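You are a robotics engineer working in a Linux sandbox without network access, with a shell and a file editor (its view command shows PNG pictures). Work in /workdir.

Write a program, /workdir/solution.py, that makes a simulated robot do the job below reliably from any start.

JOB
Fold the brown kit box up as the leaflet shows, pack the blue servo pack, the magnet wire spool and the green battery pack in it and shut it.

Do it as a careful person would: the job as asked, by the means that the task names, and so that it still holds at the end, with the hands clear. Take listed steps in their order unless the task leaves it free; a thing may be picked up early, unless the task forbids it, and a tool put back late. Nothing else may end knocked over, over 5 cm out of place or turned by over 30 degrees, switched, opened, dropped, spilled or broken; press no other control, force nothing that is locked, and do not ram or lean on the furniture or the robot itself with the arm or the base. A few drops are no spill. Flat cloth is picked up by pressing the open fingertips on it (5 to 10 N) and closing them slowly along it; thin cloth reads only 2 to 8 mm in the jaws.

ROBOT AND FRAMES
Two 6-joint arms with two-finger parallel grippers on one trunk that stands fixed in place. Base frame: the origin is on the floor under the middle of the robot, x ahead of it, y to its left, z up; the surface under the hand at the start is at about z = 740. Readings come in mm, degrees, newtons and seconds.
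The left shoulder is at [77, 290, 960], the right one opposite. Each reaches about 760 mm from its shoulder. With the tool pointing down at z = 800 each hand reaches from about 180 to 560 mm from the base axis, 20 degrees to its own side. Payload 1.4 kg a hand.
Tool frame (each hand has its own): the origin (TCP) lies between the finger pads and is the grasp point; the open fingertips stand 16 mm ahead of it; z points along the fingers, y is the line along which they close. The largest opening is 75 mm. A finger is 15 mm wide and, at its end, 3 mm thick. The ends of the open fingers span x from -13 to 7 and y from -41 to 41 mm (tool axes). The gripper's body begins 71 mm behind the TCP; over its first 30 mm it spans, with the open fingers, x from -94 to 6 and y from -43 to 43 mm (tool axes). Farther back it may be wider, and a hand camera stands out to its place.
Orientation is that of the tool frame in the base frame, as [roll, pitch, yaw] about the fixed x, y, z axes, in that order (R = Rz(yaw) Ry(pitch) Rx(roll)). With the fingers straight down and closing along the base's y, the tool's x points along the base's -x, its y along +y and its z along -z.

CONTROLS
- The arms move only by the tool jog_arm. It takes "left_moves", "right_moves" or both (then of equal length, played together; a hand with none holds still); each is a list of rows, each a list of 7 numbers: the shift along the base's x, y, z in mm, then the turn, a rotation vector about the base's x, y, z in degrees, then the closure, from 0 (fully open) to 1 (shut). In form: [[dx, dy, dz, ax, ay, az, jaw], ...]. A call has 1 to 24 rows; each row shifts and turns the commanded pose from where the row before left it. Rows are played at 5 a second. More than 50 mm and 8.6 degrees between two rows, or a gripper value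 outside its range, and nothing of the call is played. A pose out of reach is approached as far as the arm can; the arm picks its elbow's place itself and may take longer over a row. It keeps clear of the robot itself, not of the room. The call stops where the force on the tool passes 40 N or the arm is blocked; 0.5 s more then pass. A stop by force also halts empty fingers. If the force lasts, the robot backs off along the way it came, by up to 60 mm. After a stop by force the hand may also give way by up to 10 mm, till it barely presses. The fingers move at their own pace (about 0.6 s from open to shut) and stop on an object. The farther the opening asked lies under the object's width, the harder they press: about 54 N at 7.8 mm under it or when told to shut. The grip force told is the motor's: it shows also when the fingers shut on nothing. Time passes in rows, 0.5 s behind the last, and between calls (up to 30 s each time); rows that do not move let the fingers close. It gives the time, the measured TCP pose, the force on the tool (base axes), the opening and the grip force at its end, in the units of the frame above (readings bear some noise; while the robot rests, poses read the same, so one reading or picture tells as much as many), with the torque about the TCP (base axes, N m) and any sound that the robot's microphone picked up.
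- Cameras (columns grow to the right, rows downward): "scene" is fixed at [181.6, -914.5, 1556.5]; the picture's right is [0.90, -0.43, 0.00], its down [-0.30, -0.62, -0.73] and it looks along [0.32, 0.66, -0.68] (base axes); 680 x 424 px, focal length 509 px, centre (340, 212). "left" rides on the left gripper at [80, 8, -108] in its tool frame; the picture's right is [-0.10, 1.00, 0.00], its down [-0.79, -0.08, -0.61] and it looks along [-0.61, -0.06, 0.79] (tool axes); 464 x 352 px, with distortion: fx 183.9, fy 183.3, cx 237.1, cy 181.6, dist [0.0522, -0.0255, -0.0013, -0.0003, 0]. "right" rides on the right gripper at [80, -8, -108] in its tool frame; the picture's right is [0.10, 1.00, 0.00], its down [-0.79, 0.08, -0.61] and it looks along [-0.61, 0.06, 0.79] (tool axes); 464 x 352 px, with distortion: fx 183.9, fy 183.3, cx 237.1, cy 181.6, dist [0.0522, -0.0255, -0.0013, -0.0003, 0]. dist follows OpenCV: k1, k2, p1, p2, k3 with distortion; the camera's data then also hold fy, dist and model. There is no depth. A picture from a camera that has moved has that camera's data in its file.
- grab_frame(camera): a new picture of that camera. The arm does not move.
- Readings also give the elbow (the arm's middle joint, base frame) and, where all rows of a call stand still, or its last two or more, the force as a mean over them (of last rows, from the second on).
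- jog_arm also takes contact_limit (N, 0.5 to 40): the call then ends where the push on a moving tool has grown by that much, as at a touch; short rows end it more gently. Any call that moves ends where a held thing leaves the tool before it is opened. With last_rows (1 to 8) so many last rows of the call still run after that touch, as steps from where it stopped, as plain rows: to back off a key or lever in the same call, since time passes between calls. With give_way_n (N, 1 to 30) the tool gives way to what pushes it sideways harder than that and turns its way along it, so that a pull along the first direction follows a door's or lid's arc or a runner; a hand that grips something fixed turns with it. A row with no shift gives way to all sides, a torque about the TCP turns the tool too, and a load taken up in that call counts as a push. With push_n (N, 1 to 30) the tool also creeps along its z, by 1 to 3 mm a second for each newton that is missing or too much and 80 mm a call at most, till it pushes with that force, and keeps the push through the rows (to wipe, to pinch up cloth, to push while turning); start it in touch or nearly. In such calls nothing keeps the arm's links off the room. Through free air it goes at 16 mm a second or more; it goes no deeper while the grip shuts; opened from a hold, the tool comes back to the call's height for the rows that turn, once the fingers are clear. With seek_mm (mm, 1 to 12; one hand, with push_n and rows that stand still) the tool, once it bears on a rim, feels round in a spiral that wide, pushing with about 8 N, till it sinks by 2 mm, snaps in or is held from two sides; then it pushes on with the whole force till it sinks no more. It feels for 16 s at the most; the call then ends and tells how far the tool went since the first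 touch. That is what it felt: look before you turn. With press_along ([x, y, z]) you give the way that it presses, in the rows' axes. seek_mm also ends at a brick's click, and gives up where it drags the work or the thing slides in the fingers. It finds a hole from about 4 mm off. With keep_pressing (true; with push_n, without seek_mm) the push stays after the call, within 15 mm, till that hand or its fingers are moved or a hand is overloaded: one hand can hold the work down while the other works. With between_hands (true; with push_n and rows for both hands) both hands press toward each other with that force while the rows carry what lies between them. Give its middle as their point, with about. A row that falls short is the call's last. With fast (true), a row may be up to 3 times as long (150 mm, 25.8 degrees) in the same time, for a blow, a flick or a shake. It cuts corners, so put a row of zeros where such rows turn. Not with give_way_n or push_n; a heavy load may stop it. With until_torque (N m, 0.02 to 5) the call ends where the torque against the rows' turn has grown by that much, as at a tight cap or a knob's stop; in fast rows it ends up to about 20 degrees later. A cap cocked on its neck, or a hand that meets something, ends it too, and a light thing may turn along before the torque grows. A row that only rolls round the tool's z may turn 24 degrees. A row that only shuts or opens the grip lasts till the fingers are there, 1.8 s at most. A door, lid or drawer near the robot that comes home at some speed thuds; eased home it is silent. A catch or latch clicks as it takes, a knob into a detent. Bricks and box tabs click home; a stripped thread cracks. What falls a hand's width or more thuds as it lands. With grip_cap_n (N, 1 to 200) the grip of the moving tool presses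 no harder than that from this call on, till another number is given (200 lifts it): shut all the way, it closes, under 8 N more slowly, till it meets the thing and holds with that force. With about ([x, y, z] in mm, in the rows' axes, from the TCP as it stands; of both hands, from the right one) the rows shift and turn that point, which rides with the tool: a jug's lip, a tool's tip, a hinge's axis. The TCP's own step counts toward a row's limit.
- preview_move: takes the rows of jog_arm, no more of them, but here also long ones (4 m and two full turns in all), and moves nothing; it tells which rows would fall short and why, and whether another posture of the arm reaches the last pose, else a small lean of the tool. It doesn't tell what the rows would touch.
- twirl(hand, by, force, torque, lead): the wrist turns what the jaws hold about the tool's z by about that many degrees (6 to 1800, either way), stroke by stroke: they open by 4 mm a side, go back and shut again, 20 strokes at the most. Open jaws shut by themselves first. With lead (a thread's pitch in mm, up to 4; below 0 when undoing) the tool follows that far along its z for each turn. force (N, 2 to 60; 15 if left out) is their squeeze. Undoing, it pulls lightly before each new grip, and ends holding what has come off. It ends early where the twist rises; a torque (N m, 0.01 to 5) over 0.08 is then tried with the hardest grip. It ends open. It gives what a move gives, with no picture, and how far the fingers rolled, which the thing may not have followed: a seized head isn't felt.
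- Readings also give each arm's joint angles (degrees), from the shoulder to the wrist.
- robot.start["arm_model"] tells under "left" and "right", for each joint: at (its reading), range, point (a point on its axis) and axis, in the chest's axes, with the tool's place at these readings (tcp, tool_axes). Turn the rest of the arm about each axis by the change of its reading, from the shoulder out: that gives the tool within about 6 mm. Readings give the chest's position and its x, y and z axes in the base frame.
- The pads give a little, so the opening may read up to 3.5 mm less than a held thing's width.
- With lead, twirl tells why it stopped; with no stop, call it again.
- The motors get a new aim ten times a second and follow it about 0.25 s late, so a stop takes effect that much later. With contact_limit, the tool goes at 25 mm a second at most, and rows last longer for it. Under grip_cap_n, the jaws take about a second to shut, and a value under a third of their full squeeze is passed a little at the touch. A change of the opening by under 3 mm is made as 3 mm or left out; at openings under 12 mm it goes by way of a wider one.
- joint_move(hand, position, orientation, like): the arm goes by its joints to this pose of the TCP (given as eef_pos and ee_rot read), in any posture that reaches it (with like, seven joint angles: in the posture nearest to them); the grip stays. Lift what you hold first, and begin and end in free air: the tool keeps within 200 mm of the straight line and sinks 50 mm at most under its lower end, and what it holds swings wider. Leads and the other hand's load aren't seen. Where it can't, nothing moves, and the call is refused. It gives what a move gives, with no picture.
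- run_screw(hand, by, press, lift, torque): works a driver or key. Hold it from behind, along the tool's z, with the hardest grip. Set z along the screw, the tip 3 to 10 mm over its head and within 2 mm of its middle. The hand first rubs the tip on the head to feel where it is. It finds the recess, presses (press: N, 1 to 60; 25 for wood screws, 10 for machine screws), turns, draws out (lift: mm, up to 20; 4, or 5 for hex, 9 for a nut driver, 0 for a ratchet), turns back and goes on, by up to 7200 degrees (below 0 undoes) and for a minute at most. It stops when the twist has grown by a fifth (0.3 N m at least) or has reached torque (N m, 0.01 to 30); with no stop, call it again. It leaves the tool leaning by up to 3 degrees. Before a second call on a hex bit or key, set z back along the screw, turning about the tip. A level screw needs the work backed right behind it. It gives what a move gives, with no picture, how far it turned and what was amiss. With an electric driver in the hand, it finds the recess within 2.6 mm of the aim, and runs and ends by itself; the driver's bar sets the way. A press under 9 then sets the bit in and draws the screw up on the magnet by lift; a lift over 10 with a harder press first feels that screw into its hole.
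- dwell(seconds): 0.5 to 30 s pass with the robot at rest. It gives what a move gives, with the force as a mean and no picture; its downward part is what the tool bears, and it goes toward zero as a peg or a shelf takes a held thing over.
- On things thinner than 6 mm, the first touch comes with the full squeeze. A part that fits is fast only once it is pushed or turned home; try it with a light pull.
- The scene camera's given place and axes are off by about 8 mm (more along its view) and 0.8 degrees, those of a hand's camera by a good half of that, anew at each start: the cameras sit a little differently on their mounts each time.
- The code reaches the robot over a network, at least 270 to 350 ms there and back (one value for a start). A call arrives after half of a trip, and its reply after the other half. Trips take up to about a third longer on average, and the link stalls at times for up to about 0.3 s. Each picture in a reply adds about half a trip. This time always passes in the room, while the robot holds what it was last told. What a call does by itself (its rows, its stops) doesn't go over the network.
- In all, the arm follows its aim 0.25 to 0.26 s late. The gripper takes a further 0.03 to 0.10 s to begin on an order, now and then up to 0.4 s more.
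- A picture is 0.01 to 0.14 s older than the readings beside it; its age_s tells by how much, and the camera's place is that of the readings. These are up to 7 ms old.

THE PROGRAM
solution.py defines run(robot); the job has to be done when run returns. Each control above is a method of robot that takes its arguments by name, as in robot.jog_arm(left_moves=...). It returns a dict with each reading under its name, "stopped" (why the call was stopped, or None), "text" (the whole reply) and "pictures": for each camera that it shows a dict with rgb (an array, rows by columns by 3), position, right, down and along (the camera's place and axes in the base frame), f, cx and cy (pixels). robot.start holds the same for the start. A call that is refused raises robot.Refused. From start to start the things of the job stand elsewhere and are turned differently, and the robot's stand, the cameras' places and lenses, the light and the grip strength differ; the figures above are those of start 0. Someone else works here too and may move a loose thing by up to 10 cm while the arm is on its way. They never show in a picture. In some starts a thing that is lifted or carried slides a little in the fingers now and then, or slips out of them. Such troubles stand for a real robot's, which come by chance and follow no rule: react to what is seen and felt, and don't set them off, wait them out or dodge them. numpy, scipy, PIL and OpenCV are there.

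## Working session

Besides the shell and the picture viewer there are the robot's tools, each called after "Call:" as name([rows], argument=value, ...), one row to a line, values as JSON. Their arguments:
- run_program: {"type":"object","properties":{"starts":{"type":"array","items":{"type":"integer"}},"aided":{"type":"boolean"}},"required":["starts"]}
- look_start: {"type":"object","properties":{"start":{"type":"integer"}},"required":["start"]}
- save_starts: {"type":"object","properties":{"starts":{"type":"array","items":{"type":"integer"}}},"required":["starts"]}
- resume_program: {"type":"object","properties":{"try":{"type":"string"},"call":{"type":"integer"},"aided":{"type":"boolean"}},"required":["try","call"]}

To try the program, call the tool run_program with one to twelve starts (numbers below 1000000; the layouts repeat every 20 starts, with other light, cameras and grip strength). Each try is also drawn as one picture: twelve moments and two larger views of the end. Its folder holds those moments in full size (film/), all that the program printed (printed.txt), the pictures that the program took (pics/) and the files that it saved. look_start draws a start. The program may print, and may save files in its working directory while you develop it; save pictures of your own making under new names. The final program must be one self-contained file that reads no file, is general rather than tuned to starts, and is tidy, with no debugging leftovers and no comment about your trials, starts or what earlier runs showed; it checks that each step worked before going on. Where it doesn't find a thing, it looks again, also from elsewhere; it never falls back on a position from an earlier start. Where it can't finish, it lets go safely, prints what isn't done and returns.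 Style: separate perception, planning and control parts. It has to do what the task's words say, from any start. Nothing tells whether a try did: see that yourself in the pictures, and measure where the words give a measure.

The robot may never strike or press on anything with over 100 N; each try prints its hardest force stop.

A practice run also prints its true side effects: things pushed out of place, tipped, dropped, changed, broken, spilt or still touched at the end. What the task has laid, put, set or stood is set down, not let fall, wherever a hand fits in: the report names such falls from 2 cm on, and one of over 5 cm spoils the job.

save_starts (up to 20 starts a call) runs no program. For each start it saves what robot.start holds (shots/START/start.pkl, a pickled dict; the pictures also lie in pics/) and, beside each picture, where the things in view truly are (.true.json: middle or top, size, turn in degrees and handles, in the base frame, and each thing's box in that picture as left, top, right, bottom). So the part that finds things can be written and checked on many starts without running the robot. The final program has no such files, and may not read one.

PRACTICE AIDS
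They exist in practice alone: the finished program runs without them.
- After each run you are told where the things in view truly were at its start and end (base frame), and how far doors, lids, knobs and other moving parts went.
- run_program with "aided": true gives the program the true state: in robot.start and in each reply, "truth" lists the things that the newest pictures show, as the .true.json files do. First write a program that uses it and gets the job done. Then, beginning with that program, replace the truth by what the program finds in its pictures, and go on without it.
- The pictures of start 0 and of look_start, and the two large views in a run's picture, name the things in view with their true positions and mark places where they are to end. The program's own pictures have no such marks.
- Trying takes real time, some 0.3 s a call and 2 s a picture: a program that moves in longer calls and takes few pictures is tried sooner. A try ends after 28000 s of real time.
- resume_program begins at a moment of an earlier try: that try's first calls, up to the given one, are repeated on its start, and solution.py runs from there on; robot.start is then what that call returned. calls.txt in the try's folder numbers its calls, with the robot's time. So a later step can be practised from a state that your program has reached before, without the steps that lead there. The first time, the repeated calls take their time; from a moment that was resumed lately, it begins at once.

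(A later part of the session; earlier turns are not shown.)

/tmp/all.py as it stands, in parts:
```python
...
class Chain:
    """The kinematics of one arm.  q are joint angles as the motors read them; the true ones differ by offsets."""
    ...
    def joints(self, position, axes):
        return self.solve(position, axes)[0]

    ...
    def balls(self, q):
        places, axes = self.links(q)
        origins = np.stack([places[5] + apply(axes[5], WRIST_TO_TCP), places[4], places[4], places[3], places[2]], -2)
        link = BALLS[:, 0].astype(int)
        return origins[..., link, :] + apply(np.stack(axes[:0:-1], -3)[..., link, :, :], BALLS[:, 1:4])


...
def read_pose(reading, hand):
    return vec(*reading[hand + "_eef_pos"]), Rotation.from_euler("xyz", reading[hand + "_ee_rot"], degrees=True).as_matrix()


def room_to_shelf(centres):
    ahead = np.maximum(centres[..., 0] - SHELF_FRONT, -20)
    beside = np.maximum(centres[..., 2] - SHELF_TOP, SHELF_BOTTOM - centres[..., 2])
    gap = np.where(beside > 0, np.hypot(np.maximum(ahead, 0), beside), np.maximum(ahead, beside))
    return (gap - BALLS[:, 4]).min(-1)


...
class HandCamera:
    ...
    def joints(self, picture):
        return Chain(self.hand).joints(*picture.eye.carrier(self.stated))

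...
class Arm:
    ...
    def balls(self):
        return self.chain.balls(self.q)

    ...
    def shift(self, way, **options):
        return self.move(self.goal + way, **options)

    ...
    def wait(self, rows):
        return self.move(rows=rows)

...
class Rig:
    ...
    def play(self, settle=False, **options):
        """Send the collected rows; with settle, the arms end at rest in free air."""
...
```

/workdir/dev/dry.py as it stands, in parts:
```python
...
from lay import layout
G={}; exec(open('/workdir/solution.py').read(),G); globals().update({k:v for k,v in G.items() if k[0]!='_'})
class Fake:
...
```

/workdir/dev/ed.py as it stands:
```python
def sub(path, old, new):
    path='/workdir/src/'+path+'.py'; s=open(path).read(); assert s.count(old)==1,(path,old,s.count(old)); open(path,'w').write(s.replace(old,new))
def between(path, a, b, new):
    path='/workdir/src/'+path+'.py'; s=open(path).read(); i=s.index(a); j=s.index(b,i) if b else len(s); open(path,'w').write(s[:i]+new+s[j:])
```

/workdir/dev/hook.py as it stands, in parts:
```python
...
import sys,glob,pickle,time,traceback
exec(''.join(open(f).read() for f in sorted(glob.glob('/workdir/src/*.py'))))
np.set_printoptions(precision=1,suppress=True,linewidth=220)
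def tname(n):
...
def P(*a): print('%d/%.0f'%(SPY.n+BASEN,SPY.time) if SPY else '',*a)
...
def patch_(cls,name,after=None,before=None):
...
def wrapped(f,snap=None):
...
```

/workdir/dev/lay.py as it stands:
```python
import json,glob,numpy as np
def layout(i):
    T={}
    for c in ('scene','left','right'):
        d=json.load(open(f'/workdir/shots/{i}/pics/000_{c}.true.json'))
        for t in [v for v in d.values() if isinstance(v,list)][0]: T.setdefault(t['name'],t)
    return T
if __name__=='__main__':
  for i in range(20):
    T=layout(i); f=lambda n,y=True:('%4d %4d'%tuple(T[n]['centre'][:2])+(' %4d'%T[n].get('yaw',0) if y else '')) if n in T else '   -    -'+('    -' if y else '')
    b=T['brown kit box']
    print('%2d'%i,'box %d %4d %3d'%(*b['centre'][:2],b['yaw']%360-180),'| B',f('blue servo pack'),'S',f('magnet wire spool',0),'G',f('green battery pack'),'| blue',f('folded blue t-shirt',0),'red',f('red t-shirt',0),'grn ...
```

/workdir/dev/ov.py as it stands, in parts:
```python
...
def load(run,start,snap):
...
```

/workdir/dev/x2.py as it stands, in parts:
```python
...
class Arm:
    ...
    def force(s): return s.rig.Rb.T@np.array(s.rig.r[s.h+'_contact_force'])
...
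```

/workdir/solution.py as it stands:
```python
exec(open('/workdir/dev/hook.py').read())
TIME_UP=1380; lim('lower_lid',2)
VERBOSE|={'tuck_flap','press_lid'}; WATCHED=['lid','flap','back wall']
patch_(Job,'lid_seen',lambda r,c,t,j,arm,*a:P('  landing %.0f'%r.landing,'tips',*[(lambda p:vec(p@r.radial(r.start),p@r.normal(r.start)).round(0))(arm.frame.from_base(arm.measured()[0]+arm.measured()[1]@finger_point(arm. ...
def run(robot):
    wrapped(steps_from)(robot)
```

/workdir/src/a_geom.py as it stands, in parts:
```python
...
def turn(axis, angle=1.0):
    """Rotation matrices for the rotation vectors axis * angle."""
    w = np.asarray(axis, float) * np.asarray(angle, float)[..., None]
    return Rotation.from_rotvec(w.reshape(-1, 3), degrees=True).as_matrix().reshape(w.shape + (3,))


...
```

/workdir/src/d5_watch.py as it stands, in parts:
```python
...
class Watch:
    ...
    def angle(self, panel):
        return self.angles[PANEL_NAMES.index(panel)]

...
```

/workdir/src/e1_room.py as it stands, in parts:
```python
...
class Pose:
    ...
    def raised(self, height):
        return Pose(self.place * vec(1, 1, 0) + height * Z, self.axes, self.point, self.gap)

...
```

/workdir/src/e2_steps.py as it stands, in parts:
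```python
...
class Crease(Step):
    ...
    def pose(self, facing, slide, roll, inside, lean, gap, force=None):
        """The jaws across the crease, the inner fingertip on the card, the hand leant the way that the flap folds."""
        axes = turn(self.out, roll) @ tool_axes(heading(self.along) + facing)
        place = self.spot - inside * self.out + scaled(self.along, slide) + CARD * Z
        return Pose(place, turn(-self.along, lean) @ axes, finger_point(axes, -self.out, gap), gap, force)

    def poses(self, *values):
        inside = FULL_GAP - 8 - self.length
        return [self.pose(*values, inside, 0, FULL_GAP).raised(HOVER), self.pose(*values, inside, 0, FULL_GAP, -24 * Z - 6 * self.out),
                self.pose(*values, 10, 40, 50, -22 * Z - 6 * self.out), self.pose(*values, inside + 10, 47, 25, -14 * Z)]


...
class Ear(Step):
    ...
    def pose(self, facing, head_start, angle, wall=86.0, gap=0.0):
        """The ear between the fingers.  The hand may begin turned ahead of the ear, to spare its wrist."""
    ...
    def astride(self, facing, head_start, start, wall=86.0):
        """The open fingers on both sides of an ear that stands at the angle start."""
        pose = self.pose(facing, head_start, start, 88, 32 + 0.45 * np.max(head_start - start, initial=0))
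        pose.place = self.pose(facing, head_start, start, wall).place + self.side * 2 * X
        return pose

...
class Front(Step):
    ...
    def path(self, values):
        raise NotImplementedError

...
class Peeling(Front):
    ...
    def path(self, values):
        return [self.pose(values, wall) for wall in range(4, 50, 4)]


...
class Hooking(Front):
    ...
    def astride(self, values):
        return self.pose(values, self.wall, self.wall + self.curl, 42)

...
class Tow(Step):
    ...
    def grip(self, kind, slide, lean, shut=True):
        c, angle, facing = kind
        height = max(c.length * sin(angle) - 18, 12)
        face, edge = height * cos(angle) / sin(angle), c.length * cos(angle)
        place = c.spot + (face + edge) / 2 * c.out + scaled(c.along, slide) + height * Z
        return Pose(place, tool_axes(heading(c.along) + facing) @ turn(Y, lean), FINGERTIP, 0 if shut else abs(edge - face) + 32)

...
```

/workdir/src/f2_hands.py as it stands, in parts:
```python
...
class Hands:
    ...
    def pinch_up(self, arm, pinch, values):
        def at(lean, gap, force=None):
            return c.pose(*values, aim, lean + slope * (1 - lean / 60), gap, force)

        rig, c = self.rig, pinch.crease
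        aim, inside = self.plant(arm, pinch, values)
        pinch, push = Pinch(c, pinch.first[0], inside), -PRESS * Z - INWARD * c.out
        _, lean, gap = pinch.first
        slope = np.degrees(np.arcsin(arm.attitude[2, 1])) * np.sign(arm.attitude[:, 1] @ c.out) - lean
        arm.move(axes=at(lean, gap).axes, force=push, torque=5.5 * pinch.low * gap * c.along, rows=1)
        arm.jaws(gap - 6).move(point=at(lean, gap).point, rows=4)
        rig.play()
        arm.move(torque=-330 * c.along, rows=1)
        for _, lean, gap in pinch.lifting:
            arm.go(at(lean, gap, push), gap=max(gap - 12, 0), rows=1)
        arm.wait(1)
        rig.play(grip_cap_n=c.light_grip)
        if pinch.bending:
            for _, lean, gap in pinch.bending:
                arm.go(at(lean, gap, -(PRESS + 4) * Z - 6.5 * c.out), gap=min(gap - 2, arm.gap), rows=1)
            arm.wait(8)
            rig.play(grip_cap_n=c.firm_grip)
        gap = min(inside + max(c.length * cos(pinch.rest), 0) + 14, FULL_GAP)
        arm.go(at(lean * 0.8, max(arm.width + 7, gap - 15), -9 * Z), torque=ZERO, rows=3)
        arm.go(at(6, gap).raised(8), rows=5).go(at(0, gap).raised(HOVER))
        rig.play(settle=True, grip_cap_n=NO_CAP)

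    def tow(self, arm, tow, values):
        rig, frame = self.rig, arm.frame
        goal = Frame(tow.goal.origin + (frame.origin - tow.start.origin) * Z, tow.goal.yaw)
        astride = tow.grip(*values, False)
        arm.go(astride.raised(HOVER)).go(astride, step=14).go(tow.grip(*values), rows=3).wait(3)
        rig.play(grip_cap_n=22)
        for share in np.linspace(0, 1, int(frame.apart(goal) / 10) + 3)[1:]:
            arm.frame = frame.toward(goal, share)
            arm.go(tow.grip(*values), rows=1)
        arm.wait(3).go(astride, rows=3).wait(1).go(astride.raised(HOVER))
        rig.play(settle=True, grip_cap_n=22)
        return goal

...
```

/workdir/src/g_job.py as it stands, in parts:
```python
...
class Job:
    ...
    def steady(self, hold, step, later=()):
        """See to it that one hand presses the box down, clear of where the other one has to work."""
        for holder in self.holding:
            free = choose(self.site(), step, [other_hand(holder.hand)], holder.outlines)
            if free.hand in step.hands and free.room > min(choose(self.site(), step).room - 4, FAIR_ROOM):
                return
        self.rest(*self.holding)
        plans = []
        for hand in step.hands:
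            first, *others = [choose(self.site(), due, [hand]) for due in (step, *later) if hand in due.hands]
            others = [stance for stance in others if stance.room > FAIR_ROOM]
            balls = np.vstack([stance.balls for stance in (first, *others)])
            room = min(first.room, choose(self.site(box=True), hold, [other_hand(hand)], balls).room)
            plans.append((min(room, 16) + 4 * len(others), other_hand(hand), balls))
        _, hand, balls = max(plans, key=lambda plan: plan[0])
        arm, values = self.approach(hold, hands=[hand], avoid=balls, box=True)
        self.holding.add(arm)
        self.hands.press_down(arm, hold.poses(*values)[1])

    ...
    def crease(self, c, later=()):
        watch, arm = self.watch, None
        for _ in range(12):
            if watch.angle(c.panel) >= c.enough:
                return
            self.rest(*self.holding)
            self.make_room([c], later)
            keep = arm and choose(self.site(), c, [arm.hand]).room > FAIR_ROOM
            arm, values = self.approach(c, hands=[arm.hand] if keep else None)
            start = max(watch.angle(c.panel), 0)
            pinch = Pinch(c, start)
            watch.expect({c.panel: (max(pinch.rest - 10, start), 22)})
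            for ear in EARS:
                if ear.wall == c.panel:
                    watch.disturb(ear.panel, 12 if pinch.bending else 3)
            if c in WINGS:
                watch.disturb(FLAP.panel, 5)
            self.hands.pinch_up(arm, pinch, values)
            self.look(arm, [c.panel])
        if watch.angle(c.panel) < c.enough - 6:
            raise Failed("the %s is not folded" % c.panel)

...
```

```bash
cd /workdir; python dev/rp.py 083 13 60 67 fs;  python dev/rp.py 083 13 92 98 fs; python dev/rp.py 083 13 123 138 fs; echo; python dev/rp.py 083 9 58 64 fs;  python dev/rp.py 083 9 75 81 fs; python dev/rp.py 083 9 96 102 fs; echo TOW; python dev/rp.py 083 13 40 59 flap; python dev/rp.py 083 9 51 55 flap; python dev/rp.py 083 9 69 73 flap; cat /tmp/d12.txt
```

```text
60 r n13 [-301 -403 172][-273 -334 172] z[-1 -0] w74/75 G0 F[3 -1 0] (413,101,22)  
61 l n13 [73 39 73][148 38 72] z[-0 6] w75/75 G0 F[-6 6 -0] (413,101,22) fs=0  
63 l n10 [80 42 3][152 42 -0] z[-2 5] w72/72 G0 F[4 -4 22] (413,101,22) fs=0  
64 l n5 [77 42 3][137 43 1] z[-3 5] w60/54 G15 F[8 -3 16] (414,101,21) fs=0  
65 l n9 [75 42 4][108 43 35] z[43 5] w45/45 G0 F[2 -1 14] (414,101,21) fs=0  
66 l n13 [76 46 74][145 47 72] z[-2 6] w70/70 G0 F[-7 5 -0] (417,101,21) fs=0  
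92 l n12 [74 39 70][148 38 70] z[-0 6] w75/75 G0 F[-6 6 -1] (412,100,22) fs=0  
94 l n10 [78 41 3][150 41 -0] z[-2 5] w71/72 G0 F[2 -3 19] (412,100,22) fs=0  
95 l n5 [76 41 3][137 42 0] z[-3 5] w61/56 G15 F[5 -1 18] (414,100,21) fs=0  
96 l n9 [74 41 3][107 43 35] z[43 5] w45/46 G0 F[1 -1 16] (414,100,21) fs=0  
97 l n13 [74 43 75][145 44 72] z[-2 6] w71/71 G0 F[-6 6 1] (417,101,21) fs=0  
123 l n12 [74 42 70][150 43 70] z[-0 7] w75/75 G0 F[-5 6 -1] (417,105,29) fs=0  
125 l n10 [80 42 3][152 43 -0] z[-2 6] w72/72 G0 F[1 0 19] (417,105,29) fs=0  
126 l n5 [78 40 3][137 41 1] z[-3 6] w59/54 G13 F[8 -3 17] (419,107,29) fs=0  
127 l n9 [76 40 4][108 41 34] z[43 7] w44/45 G0 F[2 -3 15] (419,107,29) fs=0  
128 l n13 [77 45 75][147 45 73] z[-2 7] w70/70 G0 F[-6 6 -0] (420,107,29) fs=0  
130 l n13 [28 -8 121][54 63 121] z[-0 1] w75/75 G0 F[4 -5 -0] (420,107,29) fs=0  
132 l n13 [75 43 73][150 43 73] z[-0 7] w75/75 G0 F[-6 7 -1] (420,107,29) fs=0  
134 l n10 [76 40 3][148 39 -0] z[-2 6] w71/72 G0 F[4 -4 20] (420,107,29) fs=0  
135 l n5 [74 37 3][137 37 1] z[-2 5] w63/57 G13 F[8 -4 16] (422,108,29) fs=0  
136 l n9 [76 38 4][108 39 35] z[44 5] w45/46 G0 F[4 -1 11] (421,107,29) fs=23  
137 l n13 [75 43 74][147 43 72] z[-2 6] w72/72 G0 F[-7 6 -1] (422,107,29) fs=23  

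58 l n14 [60 45 73][135 44 73] z[0 7] w75/75 G0 F[-6 6 0] (417,85,18) fs=0  
60 l n10 [70 47 -0][141 47 -3] z[-2 6] w71/72 G0 F[-2 2 18] (417,85,18) fs=0  
61 l n5 [68 44 1][125 44 -2] z[-2 6] w56/55 G12 F[6 -1 14] (418,86,18) fs=1  
62 l n9 [64 46 2][97 46 34] z[44 6] w46/45 G0 F[2 -2 16] (418,86,18) fs=1  
63 l n13 [65 51 72][135 52 69] z[-2 7] w70/70 G0 F[-9 5 0] (421,85,17) fs=1  
75 l n14 [55 45 71][130 46 71] z[-0 6] w75/75 G0 F[-7 5 -0] (416,78,17) fs=1  
77 l n10 [67 52 0][138 52 -3] z[-3 6] w72/72 G0 F[-1 -2 19] (416,78,17) fs=1  
78 l n5 [66 48 1][126 48 -2] z[-3 6] w60/58 G12 F[6 -3 16] (419,80,17) fs=1  
79 l n9 [62 50 2][95 50 34] z[43 6] w46/46 G0 F[1 -0 15] (419,80,17) fs=1  
80 l n13 [61 52 70][131 54 67] z[-3 5] w70/72 G0 F[-6 5 -0] (425,78,16) fs=1  
96 l n13 [61 43 68][136 43 68] z[0 5] w75/75 G0 F[-2 2 1] (416,81,18) fs=1  
98 l n10 [71 42 -0][142 42 -3] z[-2 5] w72/72 G0 F[1 -2 20] (416,81,18) fs=1  
99 l n5 [69 41 1][125 41 -2] z[-2 5] w56/54 G11 F[6 -2 16] (418,81,18) fs=2  
100 l n9 [71 43 2][104 44 33] z[43 5] w46/45 G0 F[3 0 13] (415,80,18) fs=20  
101 l n13 [69 45 74][138 44 71] z[-2 6] w70/70 G0 F[-7 5 -1] (417,79,18) fs=20  
TOW
40 r n3 [7 -305 71][7 -259 71] z[6 -0] w46/46 G0 F[-4 -1 1] (409,82,-2) flap=54  
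42 r n12 [5 -267 11][5 -264 11] z[6 1] w3/0 G22 F[-1 0 4] (407,70,-1) flap=88  
43 r n21 [5 -299 69][5 -253 70] z[6 1] w47/46 G0 F[-1 0 -2] (417,101,20) flap=54  
45 r n3 [6 -302 68][6 -256 69] z[9 0] w47/46 G0 F[8 0 -1] (417,101,20) flap=54  
47 r n12 [5 -270 15][5 -267 15] z[9 1] w2/0 G24 F[2 1 3] (422,90,20) flap=88  
48 r n15 [5 -301 73][5 -255 73] z[9 0] w46/46 G0 F[1 -0 -1] (417,96,23) flap=54  
50 r n3 [4 -306 69][4 -260 69] z[11 0] w46/46 G0 F[9 -1 -0] (417,96,23) flap=54  
52 r n12 [4 -271 14][4 -268 14] z[11 1] w2/0 G23 F[-2 1 3] (422,84,23) flap=88  
53 r n15 [-0 -303 76][-0 -256 76] z[12 -0] w46/46 G0 F[-1 -0 -2] (419,92,26) flap=54  
55 r n3 [0 -305 76][0 -259 76] z[12 -0] w46/46 G0 F[-0 1 -1] (419,92,26) flap=54  
57 r n12 [5 -271 20][5 -269 20] z[13 1] w3/0 G22 F[0 1 4] (424,82,26) flap=88  
58 r n17 [0 -300 70][1 -254 70] z[12 -1] w47/46 G0 F[1 -1 -1] (413,101,22) flap=54  
51 r n7 [1 -305 73][1 -259 73] z[0 -0] w46/46 G0 F[-6 -3 -1] (500,113,-14) flap=54  
53 r n12 [-6 -269 11][-6 -266 11] z[-0 2] w2/0 G21 F[3 2 4] (495,104,-13) flap=87  
54 r n24 [-9 -295 14][-10 -250 15] z[1 1] w46/46 G0 F[-7 -1 1] (417,85,18) flap=54  
55 r n6 [-10 -294 73][-11 -249 74] z[1 1] w46/46 G0 F[-0 -1 -1] (417,85,18) flap=54  
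69 r n12 [-7 -303 68][-6 -258 68] z[1 1] w46/46 G0 F[-6 0 0] (421,85,17) flap=54  
71 r n12 [-6 -264 8][-6 -262 8] z[0 1] w2/0 G28 F[-5 -0 3] (424,72,17) flap=88  
72 r n15 [-4 -293 67][-5 -248 67] z[-0 0] w46/46 G0 F[1 -1 -1] (416,78,17) flap=54  
```

```bash
cd /workdir; cat /tmp/d12.txt; f(){ echo == $1; awk "/snapshot $2/,/snapshot $3|end /" runs/083_start$1/out.txt | grep -v "plant want" | awk '/ see /{ if ($0 ~ /\([0-9]+\)$/ || /NONE/) print; next} {print}' | sed 's/ m[01]\.[0-9]*\/[0-9]*//; s/ z[-+][0-9]*//' | cut -c1-130; }; f 17 0 1 | head -24; f 16 3 4; f 10 3 4
```

```text
12 (368,70,-2) 9>17 | (348,58,-16) -14>14 | (378,93,-7) -12>23 | (301,119,26) -42>19 | (295,-38,5) -18>24 | PICK_UP green battery pack r [0, 0] 1 3 0 1 -1 -2 room 6 32 | SET_DOWN  r [0, 0] 1 3 0 1 -1 -2 room 6 | end  cpu 44  t=331/907
== 17
22/44 == snapshot 0
25/59 PINCH_UP far side l 180 18 9 room 20
30/70  see l (330,58,4) T(336,53,3) fs 25/22(4)
32/74  see l (331,55,4) T(336,53,3) fs 21/22(2)
34/78 PINCH_UP far side l 180 19 9 room 20
39/89  see l (331,57,4) T(336,52,3) fs 45/43(3)
41/92 PINCH_UP far side l 180 18 9 room 20
48/110  see l (331,55,4) T(337,51,3) fs 78/79(2) ffe -0/0(2) fbe 0/0(5)
50/112  see l (332,56,4) T(337,51,3) fbe 2/0(3)
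50/112 PINCH_UP far side l 180 18 9 room 20
59/136  see l (332,55,4) T(337,51,3) fs 86/85(2) ffe -10/-10(2) fbe 2/-10(12)
59/136 station (332,55,4) -> (357,87,-1) -20>20 4s
61/142  see l (334,53,4) T(337,51,3) fbe -8/-10(3)
61/142 TOW  l ['far side', (86.0), 180] -0 0 room 24
64/153  see l (351,80,-1) T(353,76,-2) fs 90/85(2)
66/156 PINCH_UP near side l 0 -37 5 room 13
67/158 NOTE [('left hand out of reach, approached as far as the arm can', "row 3 (row 3: the arm would meet the robot's body; shor
67/158 STOP ("the left hand fell short: row 3 (row 3: the arm would meet the robot's body; short by 19.0 mm and 0.0 degree
67/158 LETGO
70/164  see l (350,78,-1) T(353,76,-2) ns 4/0(4)
70/164 station (350,78,-1) -> (357,87,-1) 10>20 4s
72/174 TOW  l ['far side', (89.0), 180] -0 0 room 24
75/183  see l (360,84,-1) T(360,80,-2) fs 94/85(2)
== 16
374/936 == snapshot 3
374/936 station (419,108,-16) -> (349,132,0) 0>22 3s
377/948  see l (416,107,-17) T(420,103,-17) fw 90/89(2) wt 2/88(11) iw 27/91(10) ffe 88(8) nfe 88/90(8)
377/948 TOW  l ['near side', (85.0), 0] -0 0 room 24
380/962  see l (354,129,1) T(359,127,0) wt -3/88(7) iw 29/91(6) ffe 88(8) ns 97/90(2) nfe 88/90(8)
383/971  see r (360,129,0) T(359,127,0) wt -3/88(7) iw 29(6) ffe 88(8) nfe 88(8)
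383/971 PINCH_UP flap r 0 2 10 room 20
388/984  see r (360,133,0) T(358,131,0) wt -3/88(7) iw 29(6) flap 23/24(4) ffe 88(8) nfe 88/90(8)
390/987  see r (354,134,1) T(358,131,0) wt -3/88(7) iw 29(6) flap 22/24(3) ffe 88(8) nfe 88/90(8)
392/991  see r (358,134,1) T(358,131,0) wt -3/88(7) iw 29(6) ffe 88(8) nfe 88/90(8)
392/991 PINCH_UP flap r 0 -16 9 room 24
397/1003  see r (360,134,0) T(357,131,0) wt -3/88(7) iw 29(6) flap 48/50(2) ffe 88(8) nfe 88(8)
399/1010  see r (354,140,1) T(357,131,0) wt -3/88(7) iw 29(6) ffe 88(8) nfe 88/90(8)
399/1010 PINCH_UP near wing r 180 4 -18 room 23
400/1014 NOTE [('right hand out of reach, approached as far as the arm can', "row 10 (row 10: the arm would meet the robot's body;
405/1025  see r (354,139,-0) T(356,130,0) wt -3/88(7) iw 29(6) flap 48/50(4) ffe 88(8) nfe 88/90(8) nwg -4/1(5)
408/1032  see r (352,138,0) T(356,130,0) wt -3/88(7) iw 29(6) ffe 88(8) nfe 88/90(8) nwg -1/1(4)
410/1036  see r (356,138,-0) T(356,130,0) wt -3/88(7) iw 29(6) ffe 88(8) nfe 88/90(8)
410/1036 PINCH_UP near wing r 180 12 -15 room 22
411/1040 NOTE [('right hand out of reach, approached as far as the arm can', "row 10 (row 10: the arm would meet the robot's body;
415/1049  see r (354,138,-0) T(356,130,0) wt -3/88(7) iw 29(6) flap 47/50(2) ffe 88(8) nfe 88/90(8) nwg 2/5(6)
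418/1055  see r (351,138,0) T(356,130,0) wt -1/88(7) iw 30(6) ffe 88(8) nfe 88/90(8) nwg 3/5(5)
420/1058  see r (356,135,-0) T(356,130,0) wt -1/88(7) iw 30/91(6) ffe 88(8) nfe 88/90(8) nwg 4/5(4)
422/1062  see r (353,139,-0) T(356,130,0) wt -1/88(7) iw 30(6) ffe 88(8) nfe 88/90(8)
422/1062 PINCH_UP near wing r 180 7 -15 room 23
423/1066 NOTE [('right hand out of reach, approached as far as the arm can', "row 10 (row 10: the arm would meet the robot's body;
427/1074  see r (358,139,-1) T(360,130,-1) wt -1/88(7) iw 30(6) flap 48/50(4) ffe 88(8) nfe 88/90(8) nwg 5/10(6)
430/1081  see r (356,137,-1) T(360,130,-1) wt -1/88(7) iw 30(6) ffe 88(8) nfe 88/90(8) nwg 7/10(5)
432/1084  see r (360,135,-1) T(360,130,-1) wt -4/88(7) iw 28/91(6) ffe 88(8) nfe 88/90(8) nwg 8/10(4)
434/1088  see r (356,138,-1) T(360,130,-1) wt -4/88(7) iw 28(6) ffe 88(8) nfe 88/90(8) nwg 8/10(4)
436/1091  see r (359,135,-1) T(360,130,-1) wt -4/88(7) iw 28(6) ffe 88(8) nfe 88/90(8) nwg 9/10(4)
438/1095  see r (360,137,-1) T(360,130,-1) wt -4/88(7) iw 28(6) ffe 88(8) nfe 88/90(8)
438/1095 PINCH_UP near wing r 180 5 -16 room 23
439/1099 NOTE [('right hand out of reach, approached as far as the arm can', "row 10 (row 10: the arm would meet the robot's body;
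444/1110  see r (361,141,1) T(363,131,1) wt -4/88(7) iw 28(6) flap 48/50(3) ffe 88(8) nfe 88/90(8) nwg 33/32(4)
447/1114  see r (362,139,1) T(363,131,1) wt -4/88(7) iw 28(6) ffe 88(8) nfe 88/90(8)
447/1114 PINCH_UP near wing r 180 4 -20 room 22
453/1130  see r (362,140,1) T(363,131,1) wt -4/88(7) iw 28(6) flap 48/50(2) ffe 88(8) nfe 88/90(8) nwg 57/57(2)
455/1133  see r (362,141,1) T(363,131,1) wt -4/88(7) iw 28(6) ffe 88(8) nfe 88/90(8)
455/1133 PINCH_UP near wing r 180 2 -20 room 22
463/1156  see r (358,135,-2) T(359,126,-2) wt -4/88(7) iw 28(6) flap 47/49(2) ffe 88(8) nfe 88/90(8) nwg 65/65(2)
465/1159  see r (358,134,-2) T(359,126,-2) wt -4/88(7) iw 28(6) ffe 88(8) nfe 88/90(8)
465/1159 PINCH_UP near wing r 180 -4 -10 room 17
472/1178  see r (357,134,-2) T(359,126,-2) wt -4/88(7) iw 28(6) flap 48/49(2) ffe 88(8) nfe 88/90(8) nwg 102/98(2)
474/1182  see r (356,128,-2) T(359,126,-2) wt -4/88(7) iw 28(6) ffe 88(8) nfe 88/90(8)
474/1182 PINCH_UP far wing r 0 -2 -10 room 18
479/1196  see r (356,130,-2) T(359,127,-2) wt -4/88(7) iw 28(6) flap 47/49(2) ffe 88(8) fwg 18/16(7) nfe 88/90(8)
481/1200  see r (357,134,-2) T(359,127,-2) wt -4/88(7) iw 28(6) ffe 88(8) fwg 17/16(4) nfe 88/90(8)
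483/1204  see r (358,131,-2) T(359,127,-2) wt -4/88(7) iw 28(6) ffe 88(8) fwg 17/16(4) nfe 88/90(8)
485/1207  see r (355,132,-2) T(359,127,-2) wt -4/88(7) iw 28(6) ffe 88(8) nfe 88/90(8)
485/1207 PINCH_UP far wing r 0 -3 -10 room 18
490/1220  see r (354,134,-4) T(357,131,-4) wt -4/88(7) iw 28(6) flap 47/49(2) ffe 88(8) fwg 42/42(3) nfe 88/90(8)
492/1223  see r (353,136,-4) T(357,131,-4) wt -4/88(7) iw 28(6) ffe 88(8) nfe 88/90(8)
492/1223 PINCH_UP far wing r 0 -2 -9 room 19
498/1240  see r (356,134,-4) T(358,131,-4) wt -4/88(7) iw 28(6) flap 47/49(2) ffe 88(8) fwg 102/91(2) nfe 88/90(8)
498/1240 == snapshot 4
== 10
473/1214 == snapshot 3
473/1214 station (359,-45,21) -> (448,7,-18) 7>17 2s
476/1225 TOW  l ['near side', (90.0), 0] 0 0 room 24
483/1248 PINCH_UP far wing r 0 0 -10 room 19
488/1260  see r (453,11,-17) T(462,7,-18) flap 50/52(2) fwg 15/7(9)
490/1264  see r (454,13,-17) T(462,7,-18) fwg 11/7(5)
492/1268  see r (454,12,-18) T(462,7,-18) fwg 11/7(5)
494/1270  see r (455,14,-17) T(462,7,-18) fwg 10/7(4)
496/1275  see r (455,14,-17) T(462,7,-18) fwg 8/7(4)
498/1279 PINCH_UP far wing r 0 -0 -10 room 18
503/1291  see r (456,12,-17) T(465,9,-17) flap 51/52(2) fwg 20/8(8)
505/1294  see r (458,14,-17) T(465,9,-17) fwg 15/8(6)
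507/1297  see r (456,16,-17) T(465,9,-17) fwg 13/8(4)
509/1301  see r (458,14,-17) T(465,9,-17) fwg 11/8(4)
511/1304 PINCH_UP far wing r 0 -1 -10 room 18
516/1315  see r (454,21,-20) T(464,17,-21) flap 50/52(2) fwg 33/32(3)
518/1318 PINCH_UP far wing r 0 -1 -9 room 20
523/1330  see r (455,21,-20) T(464,17,-21) flap 50/52(2) fwg 56/56(2)
525/1333 PINCH_UP far wing r 0 -1 -9 room 20
532/1351  see r (456,22,-20) T(464,18,-21) flap 50/52(2) fwg 100/98(2)
534/1355 PINCH_UP near wing r 180 -15 -8 room 24
540/1370  see r (456,28,-20) T(463,18,-21) flap 50/52(5) nwg 9/9(9)
542/1374  see r (456,22,-20) T(463,18,-21) flap 50/52(3) nwg 10/9(5)
544/1380  see r (454,24,-20) T(463,18,-21) nwg 9/9(4)
545/1384 ABORT TimeUp()
545/1384 end nwg=9 nbe=84 flap=52 fwg=98 fbe=86 ns=90 fs=89 nfe=90 cpu 204
```

```bash
cd /workdir; cat > /tmp/c.py <<'EOF'
import sys; sys.path.insert(0,'/workdir/dev')
from data import *
rows=[]
for d in sorted(glob.glob('runs/083_*')+glob.glob('runs/08[0-2]_*')):
    if not os.path.exists(d+'/log.pkl'): continue
    txt=open(d+'/out.txt').read()
    log=pickle.load(open(d+'/log.pkl','rb')); cmd={h:read_pose(log[0][2],h) for h in HANDS}; ok=not os.path.exists(d+'/base.txt')
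    for i,(k,kw,r) in enumerate(log):
        if k=='joint_move': cmd[kw['hand']]=(vec(*kw['position']),Rotation.from_euler('xyz',kw['orientation'],degrees=True).as_matrix())
        if k!='jog_arm': continue
        for h in HANDS:
            note=[str(v) for kk,v in r.items() if kk.startswith(h+' hand out')]; bad={int(a):float(b) for a,b in re.findall(r"row (\d+): the arm would meet the robot's body; short by ([\d.]+)",note[0])} if note else {}
            if note and ok and bad: print(d[5:],i,h,note[0][:200])
            for j,row in enumerate(kw.get(h+'_moves') or []):
                cmd[h]=(cmd[h][0]+row[:3],turn(vec(*row[3:6]))@cmd[h][1])
                if ok and not r['stopped']:
                    c=Chain(h); b=c.balls(c.joints(*cmd[h])); room=room_to_shelf(b)
                    if (j+1) in bad or (room<6 and not note):
                        kk=np.argmin(np.where(b[:,2]<890,b[:,0]-BALLS[:,4],999)); rows.append((d[5:],i,h,j+1,bad.get(j+1,0),room))
                        if (j+1) in bad: print('    row',j+1,'short',bad[j+1],'room %.0f'%room,'tcp',cmd[h][0].round(0),'ball',kk,BALLS[kk],b[kk].round(0))
        if r['stopped']: cmd={h:read_pose(r,h) for h in HANDS}
free=[r for r in rows if not r[4]]; print(len(free),sorted(free,key=lambda r:r[5])[:12])
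EOF
python /tmp/c.py | cut -c1-260 | head -70
```

```text
083_start0 413 right row 7 (row 7: the arm would meet the robot's body; short by 3.0 mm and 0.0 degrees)
    row 7 short 3.0 room -0 tcp [261.  -9. 759.] ball 28 [   0.   95.    2. -125.   10.] [157. -13. 876.]
083_start16 400 right row 10 (row 10: the arm would meet the robot's body; short by 5.0 mm and 1.0 degrees)
    row 10 short 5.0 room 2 tcp [ 221. -109.  733.] ball 2 [  0.   1.  60. -66.   5.] [ 167. -122.  804.]
083_start16 411 right row 10 (row 10: the arm would meet the robot's body; short by 4.0 mm and 1.0 degrees)
    row 10 short 4.0 room 1 tcp [ 221. -115.  734.] ball 2 [  0.   1.  60. -66.   5.] [ 166. -124.  804.]
083_start16 423 right row 10 (row 10: the arm would meet the robot's body; short by 11.0 mm and 2.0 degrees)
    row 10 short 11.0 room -2 tcp [ 218. -110.  733.] ball 2 [  0.   1.  60. -66.   5.] [ 163. -119.  803.]
083_start16 439 right row 10 (row 10: the arm would meet the robot's body; short by 5.0 mm and 1.0 degrees)
    row 10 short 5.0 room 0 tcp [ 220. -110.  731.] ball 2 [  0.   1.  60. -66.   5.] [ 165. -118.  801.]
083_start17 67 left row 3 (row 3: the arm would meet the robot's body; short by 19.0 mm and 0.0 degrees)
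    row 3 short 19.0 room 6 tcp [241. 103. 783.] ball 19 [  0. -91. -59. -59.   5.] [171.  23. 847.]
083_start17 78 left row 9 (row 9: the arm would meet the robot's body; short by 12.0 mm and 2.0 degrees)
    row 9 short 12.0 room 25 tcp [214. 142. 679.] ball 19 [  0. -91. -59. -59.   5.] [153.  61. 750.]
083_start19 289 right row 9 (row 9: the arm would meet the robot's body; short by 4.0 mm and 1.0 degrees)
    row 9 short 4.0 room 1 tcp [230. -78. 739.] ball 6 [  0. -91.  59. -59.   5.] [166.  -1. 810.]
083_start19 303 right row 10 (row 10: the arm would meet the robot's body; short by 11.0 mm and 2.0 degrees)
    row 10 short 11.0 room -2 tcp [223. -81. 731.] ball 5 [  0. -52.  63. -76.   3.] [161. -39. 814.]
083_start3 349 left row 7 (row 7: the arm would meet the robot's body; short by 5.0 mm and 0.0 degrees)
    row 7 short 5.0 room -12 tcp [244. -79. 758.] ball 28 [   0.   95.    2. -125.   10.] [137. -76. 873.]
53 [('083_start3', 350, 'left', 1, 0, np.float64(-16.53551773031802)), ('083_start3', 350, 'left', 2, 0, np.float64(-16.53551773031802)), ('083_start3', 350, 'left', 3, 0, np.float64(-16.53551773031802)), ('083_start3', 350, 'left', 4, 0, np.float64(-16.535517
```

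```bash
cd /workdir; cat > /tmp/e4.py <<'EOF'
exec(open('/workdir/dev/ed.py').read())
sub('g_job','''            if free.hand in step.hands and free.room > min(''','''            if holder.force.any() and free.hand in step.hands and free.room > min(''')
sub('e2_steps','''        inside = FULL_GAP - 8 - self.length
        return [self.pose(*values, inside, 0, FULL_GAP).raised(HOVER), self.pose(*values, inside, 0, FULL_GAP, -24 * Z - 6 * self.out),
''','''        """A flap that points at the robot takes some more room, as the arm's aim has to keep off its body."""
        inside = FULL_GAP - 8 - self.length
        planted = self.pose(*values, inside - 15 * (self.out[0] < 0), 0, FULL_GAP, -24 * Z - 6 * self.out)
        return [self.pose(*values, inside, 0, FULL_GAP).raised(HOVER), planted,
''')
sub('e2_steps','''        place = c.spot + (face + edge) / 2 * c.out + scaled''','''        place = c.spot + (face + edge) * (0.22 if shut else 0.5) * c.out + scaled''')
sub('f2_hands','''        arm.wait(3).go(astride, rows=3).wait(1).go(astride.raised(HOVER))
''','''        arm.wait(1)
        rig.play()
        arm.shift(np.clip(arm.goal - arm.tip, -8, 8) * vec(1, 1, 0), rows=2).wait(2).go(astride, rows=3).wait(1).go(astride.raised(HOVER))
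''')
sub('g_job','''        for _ in range(12):
            if watch.angle(c.panel) >= c.enough:''','''        for _ in range(15):
            if watch.angle(c.panel) >= c.enough:''')
EOF
python /tmp/e4.py
cat > dev/build.py <<'EOF'
"""build.py: the plain program;  build.py dev 'tail': with the logging hook inlined"""
import glob,sys
src=''.join(open(f).read() for f in sorted(glob.glob('/workdir/src/*.py')))
if sys.argv[1:]:
    hook=open('/workdir/dev/hook.py').read().replace("exec(''.join(open(f).read() for f in sorted(glob.glob('/workdir/src/*.py'))))\n",'')
    src+='\n\n'+hook+'\n'+open('/workdir/dev/tail.py').read()
open('/workdir/solution.py','w').write(src)
EOF
cat > dev/tail.py <<'EOF'
TIME_UP=1900
WATCHED=['lid','flap','back wall']
patch_(Job,'lid_seen',lambda r,c,t,j,arm,*a:P('  landing %.0f'%r.landing))
def run(robot):
    wrapped(steps_from)(robot)
EOF
python dev/build.py dev; (timeout 500 python dev/dry.py "[17,13]" > /tmp/dA.txt 2>&1 &); timeout 500 python dev/dry.py "[16,10]" > /tmp/dB.txt 2>&1; sleep 20; cat /tmp/dA.txt /tmp/dB.txt; grep -h "inside\|PICK\|load" /tmp/dry/16/out.txt
```

```text
16 (331,108,-0) 9>17 | (396,103,-14) -60>15 | (344,138,7) -16>23 | (312,148,21) -32>16 | (287,-7,4) -57>22 | PICK_UP green battery pack r [180, 0] -2 1 2 -0 -0 -3 room 7 32 | SET_DOWN  r [180, 0] -2 1 2 -0 -0 -3 room 7 | end  cpu 48  t=350/970
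10 (435,-11,-16) -22>14 | (360,-38,2) -4>13 | (406,-50,-7) -37>-12 | TUCK_FRONT  l 0 0 -1 room -8 | SQUEEZE_FRONT  l 0 0 -1 room -8 | PRESS_HOME  l 0 0 -1 room -8 32 | SQUEEZE_FRONT  l 0 0 -1 room -8 | PRESS_HOME  l 0 0 -1 room -8 30 | SQUEEZE_FRONT  l 0 0 -1 room -8 | PRESS_HOME  l 0 0 -1 room -8 28 | (442,33,-7) -23>8 | (339,37,9) 8>20 | PICK_UP blue servo pack l [0, 0] 18 -1 0 -1 2 -5 room 7 44 | SET_DOWN  l [0, 0] 18 -1 0 -1 2 -5 room 7 | PICK_UP magnet wire spool r [0, 0] 34 1 71 1 0 1 room 6 48 | SET_DOWN  r [0, 0] 34 1 71 1 0 1 room 6 | end  cpu 120  t=365/999
279/794 PICK_UP blue servo pack l [0, 0] -3 -4 -2 -2 2 1 room 12 44
288/819 PICK_UP magnet wire spool l [0, 0] 29 -1 64 -1 -1 22 room 23 48
300/849 PICK_UP magnet wire spool l [0, 180] -3 0 -180 -1 1 14 room 19 48
310/877 PICK_UP green battery pack l [0, 0] 47 2 -1 20 10 -9 room 24 32
321/907 PICK_UP green battery pack r [180, 0] -2 1 2 -0 -0 -3 room 7 32
```

```bash
cd /workdir; cat /tmp/dA.txt | tail -30; ls src; wc -l src/* solution.py; ps aux | grep python | head
```

```text
17 (380,78,13) -33>23 | (356,62,0) -30>24 | (378,56,-15) -60>7 | (349,88,3) -11>24 | (355,109,16) -47>16 | PRESS_DOWN  l 20 -17 -10 1 10 13 room 7 | (341,-91,-5) -46>24 | PICK_UP blue servo pack l [180, 0] 19 1 1 0 1 -2 room 6 44 | SET_DOWN  l [180, 0] 19 1 1 0 1 -2 room 6 | end  cpu 70  t=348/954
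13 (412,93,29) 0>19 | (362,62,4) -87>14 | (424,54,-16) -37>3 | (415,88,-1) -12>23 | (443,84,-21) 10>21 | (352,131,23) -23>6 | (341,-72,-1) -50>24 | PICK_UP green battery pack r [180, 0] 16 1 0 -0 1 0 room 7 32 | SET_DOWN  r [180, 0] 16 1 0 -0 1 0 room 7 | end  cpu 147  t=380/1034
a_geom.py
b_kin.py
c_box.py
d1_sight.py
d2_fit.py
d3_calib.py
d4_table.py
d5_watch.py
e1_room.py
e2_steps.py
f1_ctrl.py
f2_hands.py
g_job.py
   124 src/a_geom.py
   107 src/b_kin.py
   157 src/c_box.py
   107 src/d1_sight.py
   186 src/d2_fit.py
    67 src/d3_calib.py
   110 src/d4_table.py
   167 src/d5_watch.py
   211 src/e1_room.py
   517 src/e2_steps.py
   230 src/f1_ctrl.py
   287 src/f2_hands.py
   500 src/g_job.py
  2903 solution.py
  5673 total
agent    18221  0.0  0.0   4320  2628 ?        S    11:04   0:00 grep python
```

```bash
cd /workdir; python dev/build.py dev; cat dev/tail.py; python -c "import ast;ast.parse(open('solution.py').read())"
```

```text
TIME_UP=1900
WATCHED=['lid','flap','back wall']
patch_(Job,'lid_seen',lambda r,c,t,j,arm,*a:P('  landing %.0f'%r.landing))
def run(robot):
    wrapped(steps_from)(robot)
```

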